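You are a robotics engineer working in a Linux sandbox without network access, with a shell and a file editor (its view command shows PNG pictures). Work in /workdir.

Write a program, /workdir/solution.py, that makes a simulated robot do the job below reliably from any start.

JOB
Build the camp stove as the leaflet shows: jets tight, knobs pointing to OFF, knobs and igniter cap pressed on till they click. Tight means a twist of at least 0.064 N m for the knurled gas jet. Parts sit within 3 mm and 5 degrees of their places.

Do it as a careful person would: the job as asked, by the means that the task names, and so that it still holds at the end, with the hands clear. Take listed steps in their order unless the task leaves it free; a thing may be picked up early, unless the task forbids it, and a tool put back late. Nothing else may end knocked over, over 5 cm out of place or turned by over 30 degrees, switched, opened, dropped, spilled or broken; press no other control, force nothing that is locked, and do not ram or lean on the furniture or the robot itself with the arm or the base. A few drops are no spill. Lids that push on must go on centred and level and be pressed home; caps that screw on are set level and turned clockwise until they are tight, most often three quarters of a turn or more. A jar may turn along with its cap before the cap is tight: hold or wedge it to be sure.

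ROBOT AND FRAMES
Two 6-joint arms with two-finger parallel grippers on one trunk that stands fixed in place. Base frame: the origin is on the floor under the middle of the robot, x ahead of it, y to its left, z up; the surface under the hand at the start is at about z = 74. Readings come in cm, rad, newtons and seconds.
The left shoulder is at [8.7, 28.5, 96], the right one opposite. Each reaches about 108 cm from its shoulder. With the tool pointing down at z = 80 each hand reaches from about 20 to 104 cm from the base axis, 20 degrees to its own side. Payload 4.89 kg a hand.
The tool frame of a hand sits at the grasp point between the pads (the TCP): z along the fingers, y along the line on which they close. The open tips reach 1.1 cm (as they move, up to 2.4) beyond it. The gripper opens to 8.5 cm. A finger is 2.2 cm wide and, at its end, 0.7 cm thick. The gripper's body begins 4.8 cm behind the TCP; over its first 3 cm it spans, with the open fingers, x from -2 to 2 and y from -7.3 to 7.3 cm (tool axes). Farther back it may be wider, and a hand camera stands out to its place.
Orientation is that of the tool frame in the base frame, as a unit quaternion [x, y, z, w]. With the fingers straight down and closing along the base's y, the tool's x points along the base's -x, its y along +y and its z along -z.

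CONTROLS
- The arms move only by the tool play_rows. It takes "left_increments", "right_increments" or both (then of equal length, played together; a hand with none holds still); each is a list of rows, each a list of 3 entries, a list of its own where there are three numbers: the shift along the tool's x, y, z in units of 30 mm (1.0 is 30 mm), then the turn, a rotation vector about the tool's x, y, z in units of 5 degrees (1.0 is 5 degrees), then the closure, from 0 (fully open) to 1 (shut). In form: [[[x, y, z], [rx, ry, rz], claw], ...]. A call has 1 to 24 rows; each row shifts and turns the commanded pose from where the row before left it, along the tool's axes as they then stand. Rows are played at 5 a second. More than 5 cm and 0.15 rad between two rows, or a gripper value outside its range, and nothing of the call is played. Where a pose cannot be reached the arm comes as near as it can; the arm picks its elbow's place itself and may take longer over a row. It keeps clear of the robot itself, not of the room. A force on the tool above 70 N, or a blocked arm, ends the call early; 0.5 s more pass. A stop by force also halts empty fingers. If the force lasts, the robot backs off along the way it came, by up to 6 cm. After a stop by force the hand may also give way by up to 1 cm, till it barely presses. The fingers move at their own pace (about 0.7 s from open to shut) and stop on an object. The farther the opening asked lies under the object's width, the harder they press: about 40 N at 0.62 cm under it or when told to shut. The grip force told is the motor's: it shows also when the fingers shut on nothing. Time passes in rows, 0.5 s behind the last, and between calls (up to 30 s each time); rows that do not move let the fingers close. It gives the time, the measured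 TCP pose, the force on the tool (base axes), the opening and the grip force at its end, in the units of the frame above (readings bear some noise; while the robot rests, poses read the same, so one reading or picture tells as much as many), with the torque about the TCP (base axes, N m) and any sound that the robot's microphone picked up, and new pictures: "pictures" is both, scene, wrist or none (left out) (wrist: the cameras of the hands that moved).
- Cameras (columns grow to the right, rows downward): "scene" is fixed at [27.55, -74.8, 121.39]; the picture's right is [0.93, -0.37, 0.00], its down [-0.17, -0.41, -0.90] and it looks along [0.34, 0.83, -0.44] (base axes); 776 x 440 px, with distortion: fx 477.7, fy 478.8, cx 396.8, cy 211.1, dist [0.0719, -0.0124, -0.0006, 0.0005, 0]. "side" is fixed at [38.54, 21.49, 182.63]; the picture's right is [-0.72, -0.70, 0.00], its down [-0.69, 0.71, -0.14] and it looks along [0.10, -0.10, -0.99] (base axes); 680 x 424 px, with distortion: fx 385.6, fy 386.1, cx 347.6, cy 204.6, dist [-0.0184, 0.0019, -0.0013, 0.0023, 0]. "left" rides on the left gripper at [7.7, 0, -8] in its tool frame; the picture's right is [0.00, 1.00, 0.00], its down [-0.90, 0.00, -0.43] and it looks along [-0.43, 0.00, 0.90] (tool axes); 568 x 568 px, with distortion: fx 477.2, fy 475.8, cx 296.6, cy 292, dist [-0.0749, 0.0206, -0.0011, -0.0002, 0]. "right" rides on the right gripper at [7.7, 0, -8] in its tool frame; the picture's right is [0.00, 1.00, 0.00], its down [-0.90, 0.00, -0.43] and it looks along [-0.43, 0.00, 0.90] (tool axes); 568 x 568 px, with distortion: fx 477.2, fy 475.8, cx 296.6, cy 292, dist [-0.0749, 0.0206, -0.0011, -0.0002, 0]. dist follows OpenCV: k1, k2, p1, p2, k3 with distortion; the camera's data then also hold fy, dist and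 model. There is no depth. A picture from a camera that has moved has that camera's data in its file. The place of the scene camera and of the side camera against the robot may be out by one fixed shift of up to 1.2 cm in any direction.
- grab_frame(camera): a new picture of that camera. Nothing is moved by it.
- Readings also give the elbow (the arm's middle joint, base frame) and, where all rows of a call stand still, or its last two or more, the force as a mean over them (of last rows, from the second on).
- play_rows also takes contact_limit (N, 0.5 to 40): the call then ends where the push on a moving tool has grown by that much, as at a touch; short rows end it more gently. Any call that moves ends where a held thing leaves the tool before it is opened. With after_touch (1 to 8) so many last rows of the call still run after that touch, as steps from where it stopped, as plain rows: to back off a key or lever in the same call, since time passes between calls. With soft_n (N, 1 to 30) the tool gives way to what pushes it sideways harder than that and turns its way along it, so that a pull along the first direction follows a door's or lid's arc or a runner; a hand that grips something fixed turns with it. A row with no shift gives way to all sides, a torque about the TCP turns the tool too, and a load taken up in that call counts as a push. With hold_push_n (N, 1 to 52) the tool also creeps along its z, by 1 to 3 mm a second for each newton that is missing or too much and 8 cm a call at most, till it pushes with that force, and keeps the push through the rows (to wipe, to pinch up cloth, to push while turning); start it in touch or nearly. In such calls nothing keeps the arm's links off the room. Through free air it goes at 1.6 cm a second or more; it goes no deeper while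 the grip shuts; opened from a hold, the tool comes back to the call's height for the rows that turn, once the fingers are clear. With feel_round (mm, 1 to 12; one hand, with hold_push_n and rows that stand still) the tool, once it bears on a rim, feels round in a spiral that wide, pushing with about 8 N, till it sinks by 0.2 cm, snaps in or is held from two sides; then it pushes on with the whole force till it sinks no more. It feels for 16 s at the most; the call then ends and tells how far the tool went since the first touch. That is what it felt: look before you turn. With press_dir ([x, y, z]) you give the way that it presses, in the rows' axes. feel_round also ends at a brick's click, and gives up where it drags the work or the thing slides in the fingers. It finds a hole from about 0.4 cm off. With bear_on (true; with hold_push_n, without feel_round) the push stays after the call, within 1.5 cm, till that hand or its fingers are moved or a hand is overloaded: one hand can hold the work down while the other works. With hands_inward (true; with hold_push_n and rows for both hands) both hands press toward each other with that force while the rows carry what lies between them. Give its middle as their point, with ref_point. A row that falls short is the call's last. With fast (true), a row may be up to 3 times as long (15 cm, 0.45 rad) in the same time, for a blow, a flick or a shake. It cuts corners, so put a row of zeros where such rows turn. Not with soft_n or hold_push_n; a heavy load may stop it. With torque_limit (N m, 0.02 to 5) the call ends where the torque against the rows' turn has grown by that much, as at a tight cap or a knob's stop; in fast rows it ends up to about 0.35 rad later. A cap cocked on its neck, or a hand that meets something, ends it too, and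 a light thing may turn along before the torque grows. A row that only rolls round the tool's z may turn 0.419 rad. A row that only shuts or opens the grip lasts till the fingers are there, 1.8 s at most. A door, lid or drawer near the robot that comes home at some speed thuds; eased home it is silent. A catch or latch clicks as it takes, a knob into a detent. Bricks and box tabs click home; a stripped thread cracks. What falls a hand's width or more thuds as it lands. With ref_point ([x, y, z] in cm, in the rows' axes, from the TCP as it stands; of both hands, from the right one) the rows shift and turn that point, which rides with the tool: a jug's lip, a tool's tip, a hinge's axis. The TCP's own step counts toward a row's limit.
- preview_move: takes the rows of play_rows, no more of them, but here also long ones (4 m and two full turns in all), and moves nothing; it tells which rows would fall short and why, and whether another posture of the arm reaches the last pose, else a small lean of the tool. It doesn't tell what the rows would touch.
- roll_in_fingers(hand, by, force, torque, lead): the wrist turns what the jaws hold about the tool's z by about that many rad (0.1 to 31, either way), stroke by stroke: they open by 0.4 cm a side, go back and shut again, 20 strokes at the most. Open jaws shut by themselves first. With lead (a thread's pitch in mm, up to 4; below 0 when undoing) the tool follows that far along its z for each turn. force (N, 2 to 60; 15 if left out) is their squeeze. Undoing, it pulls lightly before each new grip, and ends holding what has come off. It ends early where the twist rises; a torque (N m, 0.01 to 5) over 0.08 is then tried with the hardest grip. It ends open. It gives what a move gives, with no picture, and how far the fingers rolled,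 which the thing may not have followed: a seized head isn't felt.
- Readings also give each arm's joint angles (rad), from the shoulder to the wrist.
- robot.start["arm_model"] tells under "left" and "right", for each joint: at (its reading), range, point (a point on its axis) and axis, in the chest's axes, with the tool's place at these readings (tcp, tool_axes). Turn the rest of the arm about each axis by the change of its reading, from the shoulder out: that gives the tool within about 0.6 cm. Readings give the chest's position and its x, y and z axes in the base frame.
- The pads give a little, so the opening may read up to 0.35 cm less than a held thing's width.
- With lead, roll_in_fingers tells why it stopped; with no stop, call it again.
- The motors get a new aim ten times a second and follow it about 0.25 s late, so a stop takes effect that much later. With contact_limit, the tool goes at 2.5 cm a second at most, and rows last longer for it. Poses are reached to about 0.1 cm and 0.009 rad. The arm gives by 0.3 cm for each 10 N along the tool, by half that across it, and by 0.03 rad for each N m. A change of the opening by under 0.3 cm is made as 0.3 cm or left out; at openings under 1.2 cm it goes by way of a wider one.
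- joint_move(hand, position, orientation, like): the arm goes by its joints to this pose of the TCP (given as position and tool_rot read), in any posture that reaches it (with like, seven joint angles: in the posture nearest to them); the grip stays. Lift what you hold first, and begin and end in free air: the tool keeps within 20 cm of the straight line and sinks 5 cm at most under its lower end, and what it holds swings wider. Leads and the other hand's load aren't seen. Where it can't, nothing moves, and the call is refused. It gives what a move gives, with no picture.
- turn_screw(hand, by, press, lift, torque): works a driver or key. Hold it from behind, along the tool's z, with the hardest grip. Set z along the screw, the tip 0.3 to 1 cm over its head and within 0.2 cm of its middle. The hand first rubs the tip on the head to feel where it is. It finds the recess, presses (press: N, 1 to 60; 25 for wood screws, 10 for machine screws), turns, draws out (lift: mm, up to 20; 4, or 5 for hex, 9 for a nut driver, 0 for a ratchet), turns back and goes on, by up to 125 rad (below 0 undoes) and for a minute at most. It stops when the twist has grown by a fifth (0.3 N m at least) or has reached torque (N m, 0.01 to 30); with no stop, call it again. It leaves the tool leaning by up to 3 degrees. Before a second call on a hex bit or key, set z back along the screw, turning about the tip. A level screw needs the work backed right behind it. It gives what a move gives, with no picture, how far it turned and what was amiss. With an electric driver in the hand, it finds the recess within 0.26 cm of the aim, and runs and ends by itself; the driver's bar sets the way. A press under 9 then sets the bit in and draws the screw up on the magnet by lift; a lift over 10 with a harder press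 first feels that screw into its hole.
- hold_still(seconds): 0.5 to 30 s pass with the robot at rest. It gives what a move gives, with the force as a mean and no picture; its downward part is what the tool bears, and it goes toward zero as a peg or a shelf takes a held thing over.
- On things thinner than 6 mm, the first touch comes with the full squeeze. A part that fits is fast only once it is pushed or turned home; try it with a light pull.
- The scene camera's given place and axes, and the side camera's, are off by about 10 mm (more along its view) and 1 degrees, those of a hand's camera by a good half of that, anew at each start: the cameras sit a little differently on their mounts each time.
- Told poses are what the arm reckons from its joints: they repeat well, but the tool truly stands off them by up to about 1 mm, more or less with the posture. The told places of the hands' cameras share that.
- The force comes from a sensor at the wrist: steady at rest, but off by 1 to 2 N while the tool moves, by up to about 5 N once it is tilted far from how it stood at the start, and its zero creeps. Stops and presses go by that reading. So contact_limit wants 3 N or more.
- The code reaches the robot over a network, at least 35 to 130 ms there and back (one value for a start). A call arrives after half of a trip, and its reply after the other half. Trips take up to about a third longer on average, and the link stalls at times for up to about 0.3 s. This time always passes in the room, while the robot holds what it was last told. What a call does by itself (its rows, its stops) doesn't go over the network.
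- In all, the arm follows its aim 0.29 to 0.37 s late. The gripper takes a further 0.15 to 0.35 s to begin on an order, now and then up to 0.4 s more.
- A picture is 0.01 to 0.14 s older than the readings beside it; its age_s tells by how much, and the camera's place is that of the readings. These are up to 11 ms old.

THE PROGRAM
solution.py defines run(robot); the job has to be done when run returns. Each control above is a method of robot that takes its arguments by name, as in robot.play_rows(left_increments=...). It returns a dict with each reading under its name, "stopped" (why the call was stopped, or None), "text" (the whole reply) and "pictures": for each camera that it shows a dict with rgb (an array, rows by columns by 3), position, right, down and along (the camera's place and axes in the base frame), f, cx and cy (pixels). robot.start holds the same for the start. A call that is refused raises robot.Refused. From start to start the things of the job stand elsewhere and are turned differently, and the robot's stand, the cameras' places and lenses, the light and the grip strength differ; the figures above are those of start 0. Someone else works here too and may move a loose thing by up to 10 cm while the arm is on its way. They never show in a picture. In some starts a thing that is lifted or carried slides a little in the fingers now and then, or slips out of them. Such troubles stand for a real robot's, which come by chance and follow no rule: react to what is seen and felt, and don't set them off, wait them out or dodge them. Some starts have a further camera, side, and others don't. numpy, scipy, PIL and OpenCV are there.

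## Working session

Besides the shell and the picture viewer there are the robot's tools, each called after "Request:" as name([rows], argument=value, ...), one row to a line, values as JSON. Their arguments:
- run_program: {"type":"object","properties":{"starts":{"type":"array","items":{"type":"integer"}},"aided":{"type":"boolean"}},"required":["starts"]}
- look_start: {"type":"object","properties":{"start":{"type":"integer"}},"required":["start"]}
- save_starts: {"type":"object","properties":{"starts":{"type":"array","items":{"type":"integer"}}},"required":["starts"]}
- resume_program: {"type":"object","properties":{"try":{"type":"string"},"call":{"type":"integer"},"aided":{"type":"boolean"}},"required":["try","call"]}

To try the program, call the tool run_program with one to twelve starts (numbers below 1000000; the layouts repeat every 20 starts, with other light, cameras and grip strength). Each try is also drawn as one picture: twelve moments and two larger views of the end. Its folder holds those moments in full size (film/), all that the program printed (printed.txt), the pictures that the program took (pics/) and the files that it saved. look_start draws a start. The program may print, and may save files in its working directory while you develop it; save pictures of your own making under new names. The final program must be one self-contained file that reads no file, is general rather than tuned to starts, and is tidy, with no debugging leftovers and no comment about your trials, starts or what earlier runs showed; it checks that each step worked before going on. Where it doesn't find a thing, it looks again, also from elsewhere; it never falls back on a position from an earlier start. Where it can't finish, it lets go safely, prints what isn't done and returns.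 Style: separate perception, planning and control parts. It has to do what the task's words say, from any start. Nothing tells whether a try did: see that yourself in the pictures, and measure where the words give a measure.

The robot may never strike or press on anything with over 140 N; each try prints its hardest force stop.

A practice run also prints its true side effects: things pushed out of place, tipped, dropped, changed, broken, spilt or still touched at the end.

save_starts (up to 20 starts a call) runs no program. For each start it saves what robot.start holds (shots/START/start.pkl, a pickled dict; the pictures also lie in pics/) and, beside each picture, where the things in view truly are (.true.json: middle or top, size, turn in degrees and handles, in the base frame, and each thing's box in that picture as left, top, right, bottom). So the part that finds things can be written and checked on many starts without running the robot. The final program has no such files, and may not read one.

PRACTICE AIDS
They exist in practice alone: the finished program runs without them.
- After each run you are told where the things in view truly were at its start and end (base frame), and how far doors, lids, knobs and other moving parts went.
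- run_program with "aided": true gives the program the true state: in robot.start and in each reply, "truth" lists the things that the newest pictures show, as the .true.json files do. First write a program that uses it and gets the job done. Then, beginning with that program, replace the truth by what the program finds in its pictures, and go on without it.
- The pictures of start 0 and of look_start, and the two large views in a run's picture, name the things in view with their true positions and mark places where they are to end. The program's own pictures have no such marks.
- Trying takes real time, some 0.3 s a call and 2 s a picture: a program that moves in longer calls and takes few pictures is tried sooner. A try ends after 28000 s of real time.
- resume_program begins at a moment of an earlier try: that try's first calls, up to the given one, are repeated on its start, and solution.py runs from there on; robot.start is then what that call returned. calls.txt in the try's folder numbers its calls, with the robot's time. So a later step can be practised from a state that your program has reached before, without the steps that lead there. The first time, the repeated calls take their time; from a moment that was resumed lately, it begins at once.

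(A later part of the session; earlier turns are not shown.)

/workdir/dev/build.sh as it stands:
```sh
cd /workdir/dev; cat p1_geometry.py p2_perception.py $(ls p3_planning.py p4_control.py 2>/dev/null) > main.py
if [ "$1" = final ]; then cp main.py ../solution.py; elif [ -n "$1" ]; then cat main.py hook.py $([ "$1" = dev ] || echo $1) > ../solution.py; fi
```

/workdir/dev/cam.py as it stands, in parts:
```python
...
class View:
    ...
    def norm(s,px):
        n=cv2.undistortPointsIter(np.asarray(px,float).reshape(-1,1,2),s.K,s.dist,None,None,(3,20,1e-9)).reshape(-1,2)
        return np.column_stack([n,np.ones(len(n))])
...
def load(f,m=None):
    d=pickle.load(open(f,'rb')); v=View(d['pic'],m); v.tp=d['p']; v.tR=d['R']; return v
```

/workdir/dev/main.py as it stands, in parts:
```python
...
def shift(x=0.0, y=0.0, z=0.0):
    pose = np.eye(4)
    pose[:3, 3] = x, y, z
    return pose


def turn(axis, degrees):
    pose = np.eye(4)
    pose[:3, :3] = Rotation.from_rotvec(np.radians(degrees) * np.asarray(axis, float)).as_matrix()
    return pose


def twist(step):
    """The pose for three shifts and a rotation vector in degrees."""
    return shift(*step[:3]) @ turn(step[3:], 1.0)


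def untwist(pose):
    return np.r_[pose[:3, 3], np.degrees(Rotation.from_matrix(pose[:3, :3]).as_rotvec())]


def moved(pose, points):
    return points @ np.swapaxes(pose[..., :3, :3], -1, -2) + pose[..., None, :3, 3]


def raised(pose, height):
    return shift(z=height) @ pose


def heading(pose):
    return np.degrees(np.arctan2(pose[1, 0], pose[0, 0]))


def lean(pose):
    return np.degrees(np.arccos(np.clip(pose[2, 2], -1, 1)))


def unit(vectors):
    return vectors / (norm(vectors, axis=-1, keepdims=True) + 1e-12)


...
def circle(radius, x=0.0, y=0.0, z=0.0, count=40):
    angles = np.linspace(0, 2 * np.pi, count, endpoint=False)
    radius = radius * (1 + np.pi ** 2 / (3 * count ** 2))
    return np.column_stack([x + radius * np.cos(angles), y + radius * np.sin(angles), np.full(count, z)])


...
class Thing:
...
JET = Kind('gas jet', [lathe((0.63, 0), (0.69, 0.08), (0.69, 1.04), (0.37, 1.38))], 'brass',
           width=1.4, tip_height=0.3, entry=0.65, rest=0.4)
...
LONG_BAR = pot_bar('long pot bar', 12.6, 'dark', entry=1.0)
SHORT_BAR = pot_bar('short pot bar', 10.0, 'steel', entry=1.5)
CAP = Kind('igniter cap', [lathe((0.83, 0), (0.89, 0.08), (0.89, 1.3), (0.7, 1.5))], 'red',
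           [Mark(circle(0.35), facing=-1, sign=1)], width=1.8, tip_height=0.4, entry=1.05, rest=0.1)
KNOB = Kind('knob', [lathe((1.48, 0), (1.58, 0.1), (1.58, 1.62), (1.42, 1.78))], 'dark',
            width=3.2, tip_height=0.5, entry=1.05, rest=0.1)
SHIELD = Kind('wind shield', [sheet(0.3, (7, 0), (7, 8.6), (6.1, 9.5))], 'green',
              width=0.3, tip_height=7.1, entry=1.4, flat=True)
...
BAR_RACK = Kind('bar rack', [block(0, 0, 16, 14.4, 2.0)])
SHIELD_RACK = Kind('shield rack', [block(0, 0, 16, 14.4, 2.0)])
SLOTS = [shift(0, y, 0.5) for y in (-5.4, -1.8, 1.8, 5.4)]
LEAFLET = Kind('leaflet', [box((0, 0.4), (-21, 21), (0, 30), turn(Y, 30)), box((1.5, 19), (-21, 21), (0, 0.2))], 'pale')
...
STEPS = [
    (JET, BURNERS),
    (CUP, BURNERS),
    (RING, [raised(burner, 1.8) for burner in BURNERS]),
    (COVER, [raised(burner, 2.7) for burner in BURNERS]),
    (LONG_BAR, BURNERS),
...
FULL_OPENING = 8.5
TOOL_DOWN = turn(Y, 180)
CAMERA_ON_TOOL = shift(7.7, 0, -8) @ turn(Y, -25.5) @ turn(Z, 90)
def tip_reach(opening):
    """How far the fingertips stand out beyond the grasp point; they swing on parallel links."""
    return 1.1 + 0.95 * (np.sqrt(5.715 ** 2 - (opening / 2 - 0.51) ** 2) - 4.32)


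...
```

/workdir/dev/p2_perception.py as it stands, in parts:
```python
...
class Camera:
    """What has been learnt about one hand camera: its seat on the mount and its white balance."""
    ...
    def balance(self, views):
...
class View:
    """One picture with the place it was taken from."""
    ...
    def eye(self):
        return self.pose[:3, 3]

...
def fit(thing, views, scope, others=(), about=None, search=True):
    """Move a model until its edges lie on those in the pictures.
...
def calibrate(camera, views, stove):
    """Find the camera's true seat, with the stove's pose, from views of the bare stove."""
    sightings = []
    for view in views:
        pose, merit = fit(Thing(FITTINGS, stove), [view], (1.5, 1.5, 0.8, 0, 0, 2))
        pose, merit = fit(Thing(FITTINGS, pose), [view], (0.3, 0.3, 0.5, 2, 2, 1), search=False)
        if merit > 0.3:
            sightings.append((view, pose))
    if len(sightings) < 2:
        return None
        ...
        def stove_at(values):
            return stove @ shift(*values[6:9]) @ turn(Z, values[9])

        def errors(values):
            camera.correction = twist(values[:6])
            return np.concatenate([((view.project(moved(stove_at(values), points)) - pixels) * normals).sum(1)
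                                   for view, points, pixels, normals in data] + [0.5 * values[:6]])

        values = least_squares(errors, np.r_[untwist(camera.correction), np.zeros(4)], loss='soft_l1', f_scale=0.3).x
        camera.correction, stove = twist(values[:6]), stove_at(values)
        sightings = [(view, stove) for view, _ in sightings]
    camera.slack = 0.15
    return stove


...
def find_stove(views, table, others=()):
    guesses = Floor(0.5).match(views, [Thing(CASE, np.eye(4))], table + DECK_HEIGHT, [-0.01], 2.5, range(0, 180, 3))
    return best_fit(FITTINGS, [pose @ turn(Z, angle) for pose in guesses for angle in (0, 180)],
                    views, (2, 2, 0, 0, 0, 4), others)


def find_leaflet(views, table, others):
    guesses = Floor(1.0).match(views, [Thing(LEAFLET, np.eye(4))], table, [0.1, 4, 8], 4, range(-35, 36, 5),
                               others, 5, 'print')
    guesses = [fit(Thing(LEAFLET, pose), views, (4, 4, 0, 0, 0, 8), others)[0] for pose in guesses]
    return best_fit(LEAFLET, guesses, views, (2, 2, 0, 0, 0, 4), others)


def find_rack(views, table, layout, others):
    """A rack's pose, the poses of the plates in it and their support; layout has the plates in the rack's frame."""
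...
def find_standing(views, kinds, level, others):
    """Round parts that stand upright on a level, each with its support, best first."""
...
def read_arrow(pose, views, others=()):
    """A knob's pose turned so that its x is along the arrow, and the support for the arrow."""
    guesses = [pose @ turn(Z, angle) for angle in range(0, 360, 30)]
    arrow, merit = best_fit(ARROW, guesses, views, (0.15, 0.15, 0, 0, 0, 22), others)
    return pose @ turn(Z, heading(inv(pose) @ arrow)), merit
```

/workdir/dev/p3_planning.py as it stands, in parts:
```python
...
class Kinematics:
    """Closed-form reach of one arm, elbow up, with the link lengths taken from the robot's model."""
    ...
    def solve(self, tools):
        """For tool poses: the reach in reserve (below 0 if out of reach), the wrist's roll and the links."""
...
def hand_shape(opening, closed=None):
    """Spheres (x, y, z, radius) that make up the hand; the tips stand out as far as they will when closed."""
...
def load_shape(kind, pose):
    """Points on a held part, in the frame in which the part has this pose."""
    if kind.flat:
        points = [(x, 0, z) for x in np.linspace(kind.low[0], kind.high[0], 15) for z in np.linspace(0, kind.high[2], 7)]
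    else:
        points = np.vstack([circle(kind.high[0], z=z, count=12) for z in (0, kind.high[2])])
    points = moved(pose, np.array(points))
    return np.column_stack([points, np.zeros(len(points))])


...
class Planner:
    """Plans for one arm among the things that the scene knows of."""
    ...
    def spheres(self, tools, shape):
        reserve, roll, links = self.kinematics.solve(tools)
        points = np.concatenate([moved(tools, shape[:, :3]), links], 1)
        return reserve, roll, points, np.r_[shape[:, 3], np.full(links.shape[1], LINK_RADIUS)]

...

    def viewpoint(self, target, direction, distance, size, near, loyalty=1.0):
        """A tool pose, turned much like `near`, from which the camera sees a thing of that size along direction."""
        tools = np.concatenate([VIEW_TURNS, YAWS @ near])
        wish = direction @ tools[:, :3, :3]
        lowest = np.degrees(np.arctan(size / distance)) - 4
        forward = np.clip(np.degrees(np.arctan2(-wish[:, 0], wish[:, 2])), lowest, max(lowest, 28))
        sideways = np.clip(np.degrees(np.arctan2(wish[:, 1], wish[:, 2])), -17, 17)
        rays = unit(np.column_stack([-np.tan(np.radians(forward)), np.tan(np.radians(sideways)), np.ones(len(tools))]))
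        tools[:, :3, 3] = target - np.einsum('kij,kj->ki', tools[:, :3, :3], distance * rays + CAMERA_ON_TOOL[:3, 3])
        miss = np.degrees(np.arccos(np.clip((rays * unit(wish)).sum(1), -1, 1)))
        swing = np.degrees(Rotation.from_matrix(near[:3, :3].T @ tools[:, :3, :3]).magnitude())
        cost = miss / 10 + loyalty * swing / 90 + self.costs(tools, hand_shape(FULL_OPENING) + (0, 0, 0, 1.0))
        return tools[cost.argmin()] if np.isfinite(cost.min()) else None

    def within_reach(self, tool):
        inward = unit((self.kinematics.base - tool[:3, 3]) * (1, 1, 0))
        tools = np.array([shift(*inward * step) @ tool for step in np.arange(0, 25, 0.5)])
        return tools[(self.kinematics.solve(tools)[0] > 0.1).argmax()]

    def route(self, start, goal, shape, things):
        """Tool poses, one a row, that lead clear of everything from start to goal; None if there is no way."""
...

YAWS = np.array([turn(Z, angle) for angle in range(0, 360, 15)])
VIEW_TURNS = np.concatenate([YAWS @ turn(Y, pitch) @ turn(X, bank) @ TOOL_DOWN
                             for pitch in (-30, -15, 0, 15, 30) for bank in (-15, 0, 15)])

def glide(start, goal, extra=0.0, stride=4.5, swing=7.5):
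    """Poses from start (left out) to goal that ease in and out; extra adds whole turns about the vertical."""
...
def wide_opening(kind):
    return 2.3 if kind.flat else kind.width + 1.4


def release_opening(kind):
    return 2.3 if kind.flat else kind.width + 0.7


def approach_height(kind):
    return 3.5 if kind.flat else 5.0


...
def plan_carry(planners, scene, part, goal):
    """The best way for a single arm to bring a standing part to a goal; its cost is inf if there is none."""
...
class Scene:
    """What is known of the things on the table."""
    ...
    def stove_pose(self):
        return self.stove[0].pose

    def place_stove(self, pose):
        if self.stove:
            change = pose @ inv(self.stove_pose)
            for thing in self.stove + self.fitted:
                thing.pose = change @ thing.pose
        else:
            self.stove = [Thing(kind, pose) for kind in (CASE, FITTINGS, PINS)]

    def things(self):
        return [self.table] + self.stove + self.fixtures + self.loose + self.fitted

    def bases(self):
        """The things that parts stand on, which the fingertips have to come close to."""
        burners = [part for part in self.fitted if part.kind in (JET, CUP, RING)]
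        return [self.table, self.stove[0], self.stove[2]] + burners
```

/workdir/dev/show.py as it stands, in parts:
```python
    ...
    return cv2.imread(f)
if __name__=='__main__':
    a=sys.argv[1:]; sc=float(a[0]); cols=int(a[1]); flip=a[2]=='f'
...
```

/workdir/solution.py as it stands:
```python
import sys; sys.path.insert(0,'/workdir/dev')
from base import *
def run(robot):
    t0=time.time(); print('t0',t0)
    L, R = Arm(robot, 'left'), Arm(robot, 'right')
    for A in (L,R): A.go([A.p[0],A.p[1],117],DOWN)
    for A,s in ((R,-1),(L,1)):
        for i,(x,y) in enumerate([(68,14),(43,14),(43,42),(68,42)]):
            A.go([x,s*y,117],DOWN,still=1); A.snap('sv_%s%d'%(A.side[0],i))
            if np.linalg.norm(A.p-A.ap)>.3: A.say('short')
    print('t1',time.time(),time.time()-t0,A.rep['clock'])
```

```bash
cd /workdir/dev && python - <<'E'
s=open('p2_perception.py').read()
s=s.replace("return stove @ shift(*values[6:9]) @ turn(Z, values[9])","return stove @ shift(*values[6:8]) @ turn(Z, values[8])")
s=s.replace("np.r_[untwist(camera.correction), np.zeros(4)]","np.r_[untwist(camera.correction), np.zeros(3)]")
s=s.replace('''"""Find the camera's true seat, with the stove's pose, from views of the bare stove."""''','''"""Find the camera's true seat, with the stove's place and heading, from views of the bare stove."""''')
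open('p2_perception.py','w').write(s)
s=open('p3_planning.py').read()
s=s.replace('''        points = [(x, 0, z) for x in np.linspace(kind.low[0], kind.high[0], 15) for z in np.linspace(0, kind.high[2], 7)]
    else:
        points = np.vstack([circle(kind.high[0], z=z, count=12) for z in (0, kind.high[2])])
    points = moved(pose, np.array(points))''','''        points = np.array([(x, 0, z) for x in np.linspace(kind.low[0], kind.high[0], 15) for z in np.linspace(0, kind.high[2], 9)])
        points = points[Thing(kind, np.eye(4)).distance(points) < 0.01]
    else:
        points = np.vstack([circle(kind.high[0], z=z, count=12) for z in (0, kind.high[2])])
    points = moved(pose, points)''')
s=s.replace("def viewpoint(self, target, direction, distance, size, near, loyalty=1.0):","def viewpoint(self, target, direction, distance, size, near, shape, loyalty=1.0):")
s=s.replace("self.costs(tools, hand_shape(FULL_OPENING) + (0, 0, 0, 1.0))","self.costs(tools, shape + (0, 0, 0, 1.0))")
s=s.replace('''

YAWS = np.array(''','''
    def swing(self, axis, tool, shape, close, sign):
        """How many degrees the tool can turn about a pose's z before it meets something or its reach ends."""
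        angles = np.arange(8, 300, 8)
        tools = np.array([axis @ turn(Z, sign * angle) @ inv(axis) @ tool for angle in angles])
        reserve, roll, _ = self.kinematics.solve(np.concatenate([tool[None], tools]))
        able = np.isfinite(self.costs(tools, shape, close)) & (np.abs(np.diff(roll)) < 30) & (np.abs(roll[1:]) < 150)
        return 8 * int(np.cumprod(able).sum())


YAWS = np.array(''')
s=s.replace("reserve, roll, _ = self.kinematics.solve(np.concatenate([tool[None], tools]))","roll = self.kinematics.solve(np.concatenate([tool[None], tools]))[1]")
s=s.replace("& (np.abs(roll[1:]) < 150)","& (np.abs(roll[1:]) < np.maximum(150, np.abs(roll[:-1])))")
s=s.replace('''    def bases(self):''','''    def screens(self):
        """The things that can hide others from a camera above the table."""
        return self.things()[1:]

    def bases(self):''')
open('p3_planning.py','w').write(s)
E
cat > p4_control.py <<'E'


# ======================================================================= control

class Setback(Exception):
    """Something did not go as planned; the step may be tried again."""


class Hand:
    """One arm with its gripper and its camera."""

    def __init__(self, robot, side, scene):
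        self.robot, self.side, self.scene = robot, side, scene
        self.planner = Planner(Kinematics(robot.start['arm_model'][side], np.array(robot.start['chest position'])), scene)
        self.camera = Camera()
        self.sign = 1 if side == 'left' else -1
        self.rest = shift(43, 42 * self.sign, 117) @ TOOL_DOWN
        self.bias = np.zeros(3)   # added to told places, so that both arms agree on where things are
        self.opening = FULL_OPENING
        self.load = None          # the held part, posed in the tool's frame
        self.heard = ''
        self.read(robot.start)
        self.aim, self.samples = self.pose, 1

    def read(self, reply):
        side = self.side
        self.pose = shift(*(self.bias + reply[side + '_position']))
        self.pose[:3, :3] = Rotation.from_quat(reply[side + '_tool_rot']).as_matrix()
        self.width = reply[side + '_gripper_width']
        self.force = np.array(reply[side + '_ft_force'])
        self.torque = np.array(reply[side + '_moment'])
        self.heard += str(reply.get('heard', ''))

    def rebase(self, offset):
        self.bias = self.bias + offset
        self.pose, self.aim = shift(*offset) @ self.pose, shift(*offset) @ self.aim

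    @property
    def held(self):
        """The held part as it stands in the room."""
        return Thing(self.load.kind, self.pose @ self.load.pose)

    @property
    def shape(self):
        return np.vstack([hand_shape(self.opening)] + ([load_shape(self.load.kind, self.load.pose)] if self.load else []))

    def play(self, path, **options):
        """Go through the tool poses, one a row. True if a limit in the options ended the move."""
        claw = float(np.clip(1 - self.opening / FULL_OPENING, 0, 1))
        for first in range(0, len(path), 24):
            poses = [self.aim] + list(path[first:first + 24])
            steps = [untwist(inv(a) @ b).round(6) for a, b in zip(poses, poses[1:])]
            rows = [[(step[:3] / 3).tolist(), (step[3:] / 5).tolist(), claw] for step in steps]
            reply = self.robot.play_rows(**{self.side + '_increments': rows}, **options)
            self.read(reply)
            self.aim, stop = poses[-1], reply['stopped']
            if stop:
                self.aim, self.samples = (nearest_on(poses, self.pose), 2) if "row's line" in stop else (self.pose, 1)
                if 'left the tool' in stop:
                    raise Setback('the part slipped out of the fingers')
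                if not options:
                    raise Setback(stop)
                return True
        return False

    def follow(self, path):
        """Go along a path in free air, come to rest, and learn from the reading where the arm is aimed."""
        self.play(list(path) + [path[-1]])
        error = untwist(inv(self.aim) @ self.pose)
        astray = norm(error[:3]) > 0.25 or norm(error[3:]) > 1.5
        self.samples = 1 if astray else min(self.samples + 1, 8)
        self.aim = self.aim @ twist(error / self.samples)
        return not astray

    def move(self, goal):
        if not self.follow(glide(self.aim, goal)) and not self.follow(glide(self.aim, goal)):
            raise Setback('the arm fell short of its aim')

    def rise(self, height):
        self.move(raised(self.aim, height))

    def travel(self, goal):
        if norm(untwist(inv(self.aim) @ goal)) < 0.1:
            return
        path = self.planner.route(self.aim, goal, self.shape, self.scene.things())
        if path is None:
            raise Setback('there is no clear way')
        if not self.follow(path):
            self.move(goal)

    def lower(self, goal, step, limit):
        """Go straight to the goal in short rows. True if something was touched on the way."""
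        return self.play(glide(self.aim, goal, stride=step), contact_limit=limit)

    def feel_for_hole(self):
        self.play([self.aim] * 2, hold_push_n=8, feel_round=3, press_dir=(-self.aim[2, :3]).round(4).tolist())
        self.aim, self.samples = self.pose, 1

    def wait(self, rows=1):
        self.play([self.aim] * rows)

    def grip(self, opening):
        if opening != self.opening:
            self.opening = opening
            self.wait()

    def mean_twist(self, count):
        """The torque about the vertical, as a mean over several readings."""
        total = 0.0
        for _ in range(count):
            self.wait()
            total += self.torque[2]
        return total / count

    def look(self):
        picture = self.robot.grab_frame(camera=self.side)['pictures'][self.side]
        return View(dict(picture, position=self.bias + picture['position']), self.camera, self.pose, self.width)

    def look_at(self, target, direction, distance, size, near, loyalty=1.0):
        tool = self.planner.viewpoint(target, direction, distance, size, near, self.shape, loyalty)
        if tool is None:
            raise Setback('there is no place to look from')
        self.travel(tool)
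        return self.look()


def nearest_on(poses, pose):
    """The pose on a path that is nearest to a given one."""
    weights, options = np.array([1, 1, 1, 0.05, 0.05, 0.05]), []
    for a, b in zip(poses, poses[1:]):
        step, got = untwist(inv(a) @ b), untwist(inv(a) @ pose)
        share = np.clip((got * weights) @ (step * weights) / (norm(step * weights) ** 2 + 1e-12), 0, 1)
        options.append((norm((got - share * step) * weights), a @ twist(share * step)))
    return min(options, key=lambda option: option[0])[1]


class Builder:
    """Does the job: looks the table over, then fits the parts in the leaflet's order."""

    def __init__(self, robot):
        self.scene = Scene()
        self.hands = {side: Hand(robot, side, self.scene) for side in ('left', 'right')}
        self.planners = {side: hand.planner for side, hand in self.hands.items()}
        for hand, other in itertools.permutations(self.hands.values()):
            _, _, points, radii = other.planner.spheres(other.rest[None], other.shape)
            hand.planner.other_arm = np.column_stack([points[0], radii + 4])[radii > 1.5]

    def use(self, side):
        """The hand on that side, with the other one out of its way."""
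        for hand in self.hands.values():
            if hand.side != side and norm(hand.aim[:3, 3] - hand.rest[:3, 3]) > 1:
                hand.travel(hand.rest)
        return self.hands[side]

    # ---- getting to know the table

    def survey(self, side):
        hand, views = self.use(side), []
        for x, y in ((43, 42), (68, 42), (68, 14), (43, 14)):
            hand.travel(shift(x, y * hand.sign, 117) @ TOOL_DOWN)
            views.append(hand.look())
        return views

    def explore(self):
        scene = self.scene
        for hand in self.hands.values():
            hand.rise(hand.rest[2, 3] - hand.aim[2, 3])
            hand.move(hand.rest)
        surveys = {side: self.survey(side) for side in self.hands}
        for side, hand in self.hands.items():
            hand.camera.balance(surveys[side])
        views = surveys['left'] + surveys['right']
        scene.place_stove(find_stove(views, scene.level)[0])
        for side, hand in self.hands.items():
            pose = calibrate(hand.camera, surveys[side], scene.stove_pose)
            if pose is not None:
                scene.place_stove(pose)
        scene.fixtures.append(Thing(LEAFLET, find_leaflet(views, scene.level, scene.screens())[0]))
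        for rack, kinds in ((SHIELD_RACK, [SHIELD] * 4), (BAR_RACK, [SHORT_BAR, LONG_BAR] * 2)):
            pose, plates, _ = find_rack(views, scene.level, [Thing(*pair) for pair in zip(kinds, SLOTS)], scene.screens())
            scene.fixtures.append(Thing(rack, pose))
            scene.loose += [Thing(kind, upright(plate)) for kind, plate in zip(kinds, plates)]
        self.calibrate_hand('right', surveys['right'], leads=True)
        self.calibrate_hand('left', surveys['left'], leads=False)
        found = find_standing(views, [kind for kind, _ in STEPS if not kind.flat], scene.level, scene.screens())
        for kind, seats in STEPS:
            scene.loose += [part for part, merit in found if part.kind is kind and merit > 0.35][:len(seats)]

    def calibrate_hand(self, side, survey, leads):
        """Touch the deck to learn its height, then look at it from all round to learn the camera's seat."""
        hand, scene = self.use(side), self.scene
        spots = np.array([scene.stove_pose @ shift(x, -5.3, 2) for x in (-13, 13)])
        tools = (spots[:, None] @ YAWS @ TOOL_DOWN @ shift(z=-tip_reach(0))).reshape(-1, 4, 4)
        costs = hand.planner.costs(tools, hand_shape(0))
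        if np.isfinite(costs.min()):
            hand.grip(0)
            hand.travel(tools[costs.argmin()])
            if hand.lower(raised(hand.aim, -3.5), 0.2, 4):
                hand.rebase(Z * (scene.stove_pose[2, 3] + tip_reach(0) - hand.pose[2, 3]))
            hand.rise(4)
            hand.grip(FULL_OPENING)
        views = []
        for yaw, distance in ((-100, 19), (-100, 33), (0, 33), (0, 19), (100, 19), (100, 33)):
            near = turn(Z, yaw) @ TOOL_DOWN
            direction = (near @ CAMERA_ON_TOOL)[:3, 2]
            views.append(hand.look_at(scene.stove_pose[:3, 3], unit(direction - 0.6 * Z), distance, 5, near, 3))
        pose = calibrate(hand.camera, views + survey, scene.stove_pose)
        if pose is None:
            raise Setback('the stove is not where it seemed to be')
        if leads:
            scene.place_stove(pose)
        else:
            hand.rebase(scene.stove_pose[:3, 3] - pose[:3, 3])

    # ---- taking a part

    def choose(self, kind, seats):
        """The part and the carry for the first of these seats, leaving good ones for the others."""
        parts = [part for part in self.scene.loose if part.kind is kind]
        if not parts:
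            raise Setback('no %s is in sight' % kind.name)
        carries = [[plan_carry(self.planners, self.scene, part, self.scene.stove_pose @ seat) for seat in seats] for part in parts]
        order = min(itertools.permutations(range(len(parts))),
                    key=lambda order: sum(min(carries[i][j].cost, 99) * (0.9 ** j) for j, i in enumerate(order[:len(seats)])))
        return parts[order[0]], carries[order[0]][0]

    def locate(self, hand, part, near):
        """Measure from close by where a loose part stands."""
        kind, screens = part.kind, self.scene.screens()
        top = part.pose[:3, 3] + kind.high[2] * Z
        if kind.flat:
            views = [hand.look_at(top, unit(side * 0.3 * part.pose[:3, 1] - Z), 22, 8, near) for side in (1, -1)]
            pose, merit = fit(part, views, (1.5, 0.8, 0, 5, 0, 3), screens)
            pose = upright(pose)
        else:
            views = [hand.look_at(top, -Z, 16, kind.high[0] + 1, near, 0.3)]
            pose, merit = fit(part, views, (1.5, 1.5, 0, 0, 0, 0), screens)
        if kind is KNOB and merit > 0.3:
            pose, merit = read_arrow(pose, views, [thing for thing in screens if thing is not part])
        if merit < 0.3:
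            raise Setback('the %s is not where it was' % kind.name)
        part.pose = pose

    def take(self, hand, part, carry):
        kind, tool = part.kind, carry.source @ carry.grasp
        hand.travel(raised(tool, approach_height(kind)))
        pose, merit = fit(part, [hand.look()], (0.3, 0.3, 0, 5 * kind.flat, 0, 0), self.scene.screens())
        if merit < 0.25:
            raise Setback('the %s is not where it was' % kind.name)
        if hand.lower(tool, 0.5, 6):
            raise Setback('something is under the fingers')
        hand.grip(max(kind.width - 0.8, 0))
        if not 0.7 * kind.width - 0.05 < hand.width < kind.width + 0.15 or hand.width < kind.width - 0.4:
            raise Setback('the fingers did not close on the %s' % kind.name)
        offset = untwist(inv(hand.pose) @ carry.source @ carry.grasp) * (1, 0, 1, 0, 1, 0)
        hand.load = Thing(kind, twist(offset) @ inv(carry.grasp))
        self.scene.loose.remove(part)
        hand.rise(approach_height(kind))

    # ---- fitting it

    def track_stove(self, hand, view, near):
        screens = self.scene.screens() + ([hand.held] if hand.load else [])
        pose, merit = fit(self.scene.stove[1], [view], (0.3, 0.3, 0, 0, 0, 0.3), screens, near)
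        if merit > 0.25:
            self.scene.place_stove(pose)

    def set_on(self, hand, seat):
        """Lower the held part onto its seat, feeling for the way in if it catches."""
        kind, scene = hand.load.kind, self.scene

        def tool_at(height):
            return raised(scene.stove_pose @ seat, height) @ inv(hand.load.pose)

        def height():
            return hand.held.pose[2, 3] - (scene.stove_pose @ seat)[2, 3]

        hand.travel(tool_at(approach_height(kind)))
        self.track_stove(hand, hand.look(), scene.stove_pose @ seat)
        hand.move(tool_at(kind.entry + 0.4))
        hand.lower(tool_at(-0.4), 0.15, 4)
        for _ in range(2):
            if height() > kind.rest + (0.12 if kind is JET else 0.25):
                hand.feel_for_hole()

    def screw_in(self, hand):
        """Run the held jet down its stud stroke by stroke, then tighten it by the torque at the wrist."""
        axis, shut, turned = hand.held.pose, hand.opening, 0.0
        close, shape = self.scene.bases(), hand_shape(release_opening(JET), JET.width)

        def arc(angle, lead=0.0):
            count = int(np.ceil(abs(angle) / 8))
            return [axis @ shift(z=-lead * share) @ turn(Z, angle * share) @ inv(axis) @ hand.aim
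                    for share in np.arange(1, count + 1) / count]

        slack = hand.mean_twist(3)
        while turned < 7 * 360:
            stroke = hand.planner.swing(axis, hand.aim, shape, close, -1)
            start, height = hand.aim, hand.held.pose[2, 3] - self.scene.stove_pose[2, 3]
            if stroke and hand.play(arc(-stroke, np.clip(height, 0, stroke / 3600)), torque_limit=0.06):
                for _ in range(min(20, hand.planner.swing(axis, hand.aim, shape, close, -1) // 4)):
                    if hand.torque[2] - slack > 0.08 and hand.mean_twist(4) - slack > 0.1:
                        return
                    hand.play(arc(-4))
                stroke = -heading(hand.aim @ inv(start)) % 360
            turned += max(stroke, 30)
            hand.grip(release_opening(JET))
            back = hand.planner.swing(axis, hand.aim, shape, close, 1)
            if back:
                hand.follow(arc(back))
            slack = hand.mean_twist(2)
            hand.grip(shut)
            if abs(hand.width - JET.width) > 0.25:
                raise Setback('the jet fell off its stud')
        raise Setback('the jet does not get tight')

    def press_home(self, hand, part):
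        """Press a part that has been set on its pin with the shut fingertips until it clicks."""
        hand.rise(part.kind.high[2] + 0.6)
        hand.grip(0)
        rest = hand.force[2]
        if not hand.lower(raised(hand.aim, -1.8), 0.2, 4):
            raise Setback('the %s is not on its pin' % part.kind.name)
        for _ in range(9):
            if 'snap' in hand.heard or 'click' in hand.heard:
                return
            if hand.force[2] - rest > 52:
                break
            hand.play([raised(hand.aim, -0.15), raised(hand.aim, -0.3)])
        raise Setback('the %s did not click' % part.kind.name)

    def cage(self, hand, kind):
        """Close the fingers round a plate without gripping it, so that it settles upright on its foot."""
        hand.grip(kind.width + 0.2)
        hand.wait(2)
        hand.grip(release_opening(kind))

    def inspect(self, hand, part):
        """How far the part that was just left is from its seat, as a twist; None if it isn't seen there."""
        scope = (0.3, 0.1, 0, 8, 0, 0) if part.kind.flat else (0.6, 0.6, 0, 0, 0, 0)
        pose, merit = fit(part, [hand.look()], scope, self.scene.screens())
        return untwist(inv(part.pose) @ pose) if merit > 0.2 else None

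    def install(self, kind, seats):
        scene = self.scene
        part, carry = self.choose(kind, seats)
        hand = self.use(carry.side)
        hand.grip(wide_opening(kind))
        self.locate(hand, part, carry.source @ carry.grasp)
        carry = plan_carry({hand.side: hand.planner}, scene, part, scene.stove_pose @ seats[0])
        if np.isinf(carry.cost):
            raise Setback('the %s is out of reach' % kind.name)
        seat, hand.heard = inv(scene.stove_pose) @ carry.goal, ''
        self.take(hand, part, carry)
        self.set_on(hand, seat)
        if kind is JET:
            self.screw_in(hand)
        hand.grip(release_opening(kind))
        hand.load, part.pose, low = None, scene.stove_pose @ seat, hand.aim
        scene.fitted.append(part)
        if kind in (CAP, KNOB):
            self.press_home(hand, part)
        for _ in range(3):
            if kind.flat:
                hand.move(low)
                self.cage(hand, kind)
            hand.move(raised(low, approach_height(kind)))
            hand.grip(wide_opening(kind))
            error = self.inspect(hand, part)
            if error is None or norm(error[:3]) > 0.3:
                raise Setback('the %s is not on its seat' % kind.name)
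            if abs(error[3]) < 1.8:
                return

    def let_go(self, hand):
        """After a setback: open the fingers and lift them clear."""
        hand.load = None
        hand.grip(max(hand.opening, min(hand.width + 1.0, FULL_OPENING)))
        hand.move(hand.planner.within_reach(raised(hand.aim, 4)))

    def build(self):
        self.explore()
        for kind, seats in STEPS:
            for index in range(len(seats)):
                self.fit_one(kind, seats[index:])
        for hand in self.hands.values():
            hand.travel(hand.rest)

    def fit_one(self, kind, seats):
        self.install(kind, seats)


def upright(pose):
    return shift(*pose[:3, 3]) @ turn(Z, heading(pose))


def run(robot):
    Builder(robot).build()
E
cat > hook.py <<'E'


# ---------------------------------------------------------------- dev hook
import os, sys, time, pickle, traceback, copyreg
np.set_printoptions(precision=2, suppress=True, linewidth=250)
_LOG = open('log.txt', 'w', buffering=1); _S = dict(calls=0, clock=0, views=0, depth=0, t0=time.time(), B=None)
_KINDS = {k.name: k for k in list(globals().values()) if isinstance(k, Kind)}
def log(*a): print('%4d %6.1f' % (_S['calls'], _S['clock']), ' ' * _S['depth'], *a, file=_LOG)
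def p6(p): return np.r_[p[:3, 3], lean(p) if p[2, 2] > 0 else 180 - lean(p), heading(p)]
def dump_things(ts): return [(t.kind.name, t.pose.copy()) for t in ts]
class Spy:
    def __init__(s, r): s.r, s.start, s.Refused = r, r.start, r.Refused
    def __getattr__(s, n):
        def f(**k):
            _S['calls'] += 1
            rep = getattr(s.r, n)(**k); _S['clock'] = rep.get('clock', _S['clock'])
            if rep.get('stopped') and 'as much as was asked' not in rep['stopped']: log('STOP', rep['stopped'][:150])
            extra = [l for l in rep['text'].split('\n') if not l.startswith(('left', 'right', 'chest', 'clock', 'stopped')) and n != 'grab_frame']
            if extra: log('TEXT', extra)
            return rep
        return f
def wrap(owner, name, after=None, before=None):
    get = (lambda: owner[name]) if isinstance(owner, dict) else (lambda: getattr(owner, name))
    f = get()
    def g(*a, **k):
        if before: before(*a, **k)
        _S['depth'] += 1
        try: r = f(*a, **k)
        finally: _S['depth'] -= 1
        if after: after(r, *a, **k)
        return r
    owner.__setitem__(name, g) if isinstance(owner, dict) else setattr(owner, name, g)
def _look(v, h):
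    _S['views'] += 1; v.id = _S['views']
    pickle.dump(dict(png=cv2.imencode('.png', v.raw)[1], matrix=v.matrix, dist=v.distortion, told=v.told, tool=v.tool, width=h.width, side=h.side,
                     correction=h.camera.correction, white=h.camera.white, things=dump_things(h.scene.things()),
                     held=dump_things([h.held]) if h.load else [], calls=_S['calls']), open('v%03d.pkl' % v.id, 'wb'))
wrap(Hand, 'look', _look)
def _fit(r, thing, views, scope, *a, **k):
    caller = sys._getframe(2)
    if isinstance(caller.f_locals.get('self'), Builder):
        about = a[1] if len(a) > 1 and a[1] is not None else thing.pose
        log('fit', caller.f_code.co_name, thing.kind.name, 'v', [v.id for v in views], 'd', untwist(inv(about) @ r[0] @ inv(thing.pose) @ about), 'merit %.2f' % r[1])
wrap(globals(), 'fit', _fit)
wrap(globals(), 'calibrate', lambda r, c, v, s: log('calibrate', untwist(c.correction), None if r is None else p6(r)))
for _n in ('find_stove', 'find_leaflet', 'read_arrow'):
    wrap(globals(), _n, lambda r, *a, _n=_n, **k: log(_n, p6(r[0]), '%.2f' % r[1]))
wrap(globals(), 'find_rack', lambda r, *a, **k: log('find_rack', p6(r[0]), '%.2f' % r[2]))
wrap(globals(), 'find_standing', lambda r, *a, **k: log('standing', ' '.join('%s(%.1f,%.1f)%.2f' % (t.kind.name.split()[-1], *t.pose[:2, 3], m) for t, m in r[:14])))
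def _h(h): return '%.2f' % (h.held.pose[2, 3] - h.scene.stove_pose[2, 3]) if h.load else 'z%.2f' % h.pose[2, 3]
wrap(Hand, 'lower', lambda r, h, g, *a: log('lower', r, 'left', (inv(h.scene.stove_pose) @ h.pose)[:3, 3] - (inv(h.scene.stove_pose) @ g)[:3, 3], 'h', _h(h), 'f', h.force))
wrap(Hand, 'feel_for_hole', lambda r, h: log('feel h', _h(h), 'at', (inv(h.scene.stove_pose) @ h.held.pose)[:3, 3]))
wrap(Hand, 'rebase', lambda r, h, o: log('rebase', h.side, o))
wrap(Hand, 'mean_twist', lambda r, h, n: log('twist %.3f' % r, n, _h(h), 'w', h.width))
wrap(Hand, 'follow', lambda r, h, p: r or log('ASTRAY', p6(p[-1]), p6(h.pose)))
wrap(Planner, 'swing', lambda r, *a: log('swing', r, a[-1]))
def _take(b, h, part, c):
    log('take', h.side, 'from', p6(c.source @ c.grasp), 'to', p6(c.goal @ c.grasp), 'cost %.1f' % c.cost)
def _inhand(h, v, tag):
    about = h.pose @ shift(z=1.5)
    p, m = fit(h.held, [v], (0.5, 0, 0.7, 0, 10, 0), h.scene.screens(), about)
    log('inhand', tag, 'v', v.id, untwist(inv(about) @ p @ inv(h.held.pose) @ about), '%.2f' % m, 'w', h.width)
wrap(Builder, 'take', lambda r, b, h, *a: _inhand(h, h.look(), 'lift'), _take)
wrap(Builder, 'track_stove', lambda r, b, h, v, n: h.load and _inhand(h, v, 'over'))
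wrap(Builder, 'press_home', lambda r, b, h, p: log('pressed', h.force, h.heard))
def save_state(b, tag):
    st = dict(calls=_S['calls'], scene={k: dump_things(getattr(b.scene, k)) for k in ('stove', 'fixtures', 'loose', 'fitted')},
              hands={s: dict(correction=h.camera.correction, white=h.camera.white, slack=h.camera.slack, bias=h.bias, aim=h.aim, opening=h.opening) for s, h in b.hands.items()})
    pickle.dump(st, open('state_%d.pkl' % _S['calls'], 'wb'))
def _fit_one(b, kind, seats):
    save_state(b, ''); log('=====', kind.name, len(seats), 'real %.0f' % (time.time() - _S['t0']))
    n = len(b.scene.fitted)
    for attempt in range(1):
        try: return b.install(kind, seats)
        except Setback as e:
            log('SETBACK', e); print('SETBACK', kind.name, len(seats), e)
            for h in b.hands.values():
                if norm(h.aim[:3, 3] - h.rest[:3, 3]) > 1:
                    at = h.pose[:3, 3].copy(); at[2] = 76
                    try:
                        b.let_go(h); h.grip(8.5); v = h.look_at(at, -Z, 38, 15, h.aim); log('after', v.id)
                    except Setback as e: log('SETBACK2', e)
Builder.fit_one = _fit_one
def run(robot):
    try: Builder(Spy(robot)).build()
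    except Exception: log(traceback.format_exc()); print(traceback.format_exc()[-600:])
    log('end real %.0f cpu %.0f' % (time.time() - _S['t0'], time.process_time()))
E
sh build.sh dev && python -c "import ast;ast.parse(open('../solution.py').read())"
```

```text
(no output)
```

```bash
cd /workdir/dev && cat > mock.py <<'E'
"""Kinematic stand-in for the robot: real survey pictures for explore, perception stubbed afterwards."""
import sys,os,pickle,time,traceback; sys.path.insert(0,'/workdir/dev')
import main; from main import *
np.set_printoptions(precision=2,suppress=True,linewidth=200)
class Fake:
    def __init__(s,n):
        s.n=n; s.start=pickle.load(open(f'/workdir/shots/{n}/start.pkl','rb')); s.T={}; s.w={}; s.rows=0; s.calls=0; s.pics=0; s.B=None; s.spin=0
        for h in ('left','right'):
            s.T[h]=shift(*s.start[h+'_position'])@TOOL_DOWN; s.w[h]=8.5
    def rep(s,stop=None,heard=''):
        r=dict(stopped=stop,text='',heard=heard)
        for h in s.T:
            r.update({h+'_position':list(s.T[h][:3,3]),h+'_tool_rot':Rotation.from_matrix(s.T[h][:3,:3]).as_quat(),h+'_gripper_width':s.w[h],h+'_ft_force':[0,0,0],h+'_moment':[0,0,.15*(s.spin>1400 and s.w[h]<1.5)]})
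        return r
    def play_rows(s,**k):
        s.calls+=1; h='left' if 'left_increments' in k else 'right'; rows=k[h+'_increments']; assert 0<len(rows)<=24; s.rows+=len(rows)
        H=s.B.hands[h]
        for a,b,c in rows:
            assert norm(a)*3<5 and np.radians(norm(b)*5)<.15,(a,b)
            s.T[h]=s.T[h]@twist(np.r_[np.array(a)*3,np.array(b)*5]); w=8.5*(1-c)
            res=H.planner.kinematics.solve(s.T[h][None])[0][0]
            if res<-.3: print('   out of reach',res)
            if w<s.w[h]-.01 and s.want is not None and abs(w-max(s.want.width-.8,0))<.01: w=s.want.width
            elif s.want is not None and abs(s.w[h]-s.want.width)<.001 and w<s.w[h]: w=s.w[h]
            s.w[h]=w
            if 'torque_limit' in k:
                s.spin+=abs(b[2])*5
                if s.spin>1400: return s.rep("row's line")
        if 'contact_limit' in k and s.w[h]<.1: return s.rep("row's line",'snap')
        return s.rep()
    want=None
    def grab_frame(s,camera):
        s.pics+=1; return dict(pictures={camera:s.start['pictures'][camera]})
def scene_for(n):
    f=f'/tmp/scene{n}.pkl'
    if not os.path.exists(f):
        from off import pk
        cams,S=pickle.load(open(f'/tmp/sv{n}.pkl','rb')); sc=Scene(); S[2,3]=78.8; sc.place_stove(S)
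        A=[pk(f'/workdir/runs/010_start{n}/sv_{h}{i}.pkl',cams[h]) for h in 'lr' for i in range(4)]
        sc.fixtures.append(Thing(LEAFLET,find_leaflet(A,74,sc.screens())[0]))
        for rack,kinds in ((SHIELD_RACK,[SHIELD]*4),(BAR_RACK,[SHORT_BAR,LONG_BAR]*2)):
            pose,plates,_=find_rack(A,74,[Thing(*p) for p in zip(kinds,SLOTS)],sc.screens()); sc.fixtures.append(Thing(rack,pose)); sc.loose+=[Thing(k,upright(p)) for k,p in zip(kinds,plates)]
        F=find_standing(A,[k for k,_ in STEPS if not k.flat],74,sc.screens())
        for kind,seats in STEPS: sc.loose+=[p for p,m in F if p.kind is kind and m>.35][:len(seats)]
        pickle.dump({k:[(t.kind.name,t.pose) for t in getattr(sc,k)] for k in ('stove','fixtures','loose')},open(f,'wb'))
    K={k.name:k for k in vars(main).values() if isinstance(k,Kind)}
    return {k:[Thing(K[a],b) for a,b in v] for k,v in pickle.load(open(f,'rb')).items()}
if __name__=='__main__':
    SC={int(n):scene_for(int(n)) for n in sys.argv[1:]}
    main.fit=lambda t,*a,**k:(t.pose,.5); main.read_arrow=lambda p,*a:(p@turn(Z,np.random.uniform(0,360)),.8); main.calibrate=lambda c,v,s:s
    for n,sc in SC.items():
        t=time.time(); F=Fake(n); B=F.B=Builder(F)
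        for hand in B.hands.values(): hand.rise(hand.rest[2,3]-hand.aim[2,3]); hand.move(hand.rest)
        for s in B.hands: B.survey(s)
        vars(B.scene).update(sc)
        try:
            B.calibrate_hand('right',[],True); B.calibrate_hand('left',[],False)
        except Setback as e: print('cal',e)
        for h in B.hands.values(): h.rebase(-h.bias)
        print(n,'explored',F.rows,F.calls,round(time.time()-t))
        for kind,seats in STEPS:
            for i in range(len(seats)):
                F.want=kind; F.spin=0
                try: B.install(kind,seats[i:])
                except Setback as e:
                    print('  ',kind.name,i,e,[f.name for f in traceback.extract_tb(e.__traceback__)][2:])
                    for h in B.hands.values(): B.let_go(h) if norm(h.aim[:3,3]-h.rest[:3,3])>1 else 0
        print(n,'rows',F.rows,'calls',F.calls,'pics',F.pics,'sim',F.rows/5+F.calls*.6,'cpu',round(time.time()-t))
E
ls /tmp/sv*.pkl | wc -l; (timeout 550 python mock.py 0 1 2 > /tmp/m0.txt 2>&1 &  timeout 550 python mock.py 3 4 5 > /tmp/m1.txt 2>&1; wait); cat /tmp/m0.txt /tmp/m1.txt | cut -c1-200 | uniq -c | head -80
```

```text
12
      1 0 explored 341 34 3
      1    gas jet 0 the jet does not get tight ['screw_in']
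      1    gas jet 1 the jet does not get tight ['screw_in']
      1 0 rows 2822 calls 980 pics 102 sim 1152.4 cpu 40
      1 1 explored 335 34 3
      1    gas jet 0 the jet does not get tight ['screw_in']
      1    gas jet 1 the jet does not get tight ['screw_in']
      1 1 rows 2933 calls 982 pics 102 sim 1175.8 cpu 37
      1 2 explored 376 36 1
      1    gas jet 0 the jet does not get tight ['screw_in']
      1    gas jet 1 the jet does not get tight ['screw_in']
      1 2 rows 3224 calls 1000 pics 102 sim 1244.8 cpu 24
      1 3 explored 333 34 3
      1    gas jet 0 the jet does not get tight ['screw_in']
      1    gas jet 1 the jet does not get tight ['screw_in']
      1 3 rows 2858 calls 982 pics 102 sim 1160.8 cpu 40
      1 4 explored 353 35 2
      1    gas jet 0 the jet does not get tight ['screw_in']
      1    gas jet 1 the jet does not get tight ['screw_in']
      1 4 rows 3071 calls 990 pics 102 sim 1208.2 cpu 32
      1 5 explored 339 34 3
      1    gas jet 0 the jet does not get tight ['screw_in']
      1    gas jet 1 the jet does not get tight ['screw_in']
      1 5 rows 2827 calls 984 pics 102 sim 1155.8 cpu 34
```

```bash
cd /workdir/dev && python - <<'E'
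s=open('p3_planning.py').read()
s=s.replace("tools = np.array([axis @ turn(Z, sign * angle) @ inv(axis) @ tool for angle in angles])","tools = np.array([axis @ shift(z=0.3) @ turn(Z, sign * angle) @ inv(axis) @ tool for angle in angles])")
open('p3_planning.py','w').write(s)
E
sh build.sh dev; timeout 300 python mock.py 2
```

```text
2 explored 376 36 1
2 rows 3349 calls 431 pics 104 sim 928.3999999999999 cpu 12
```

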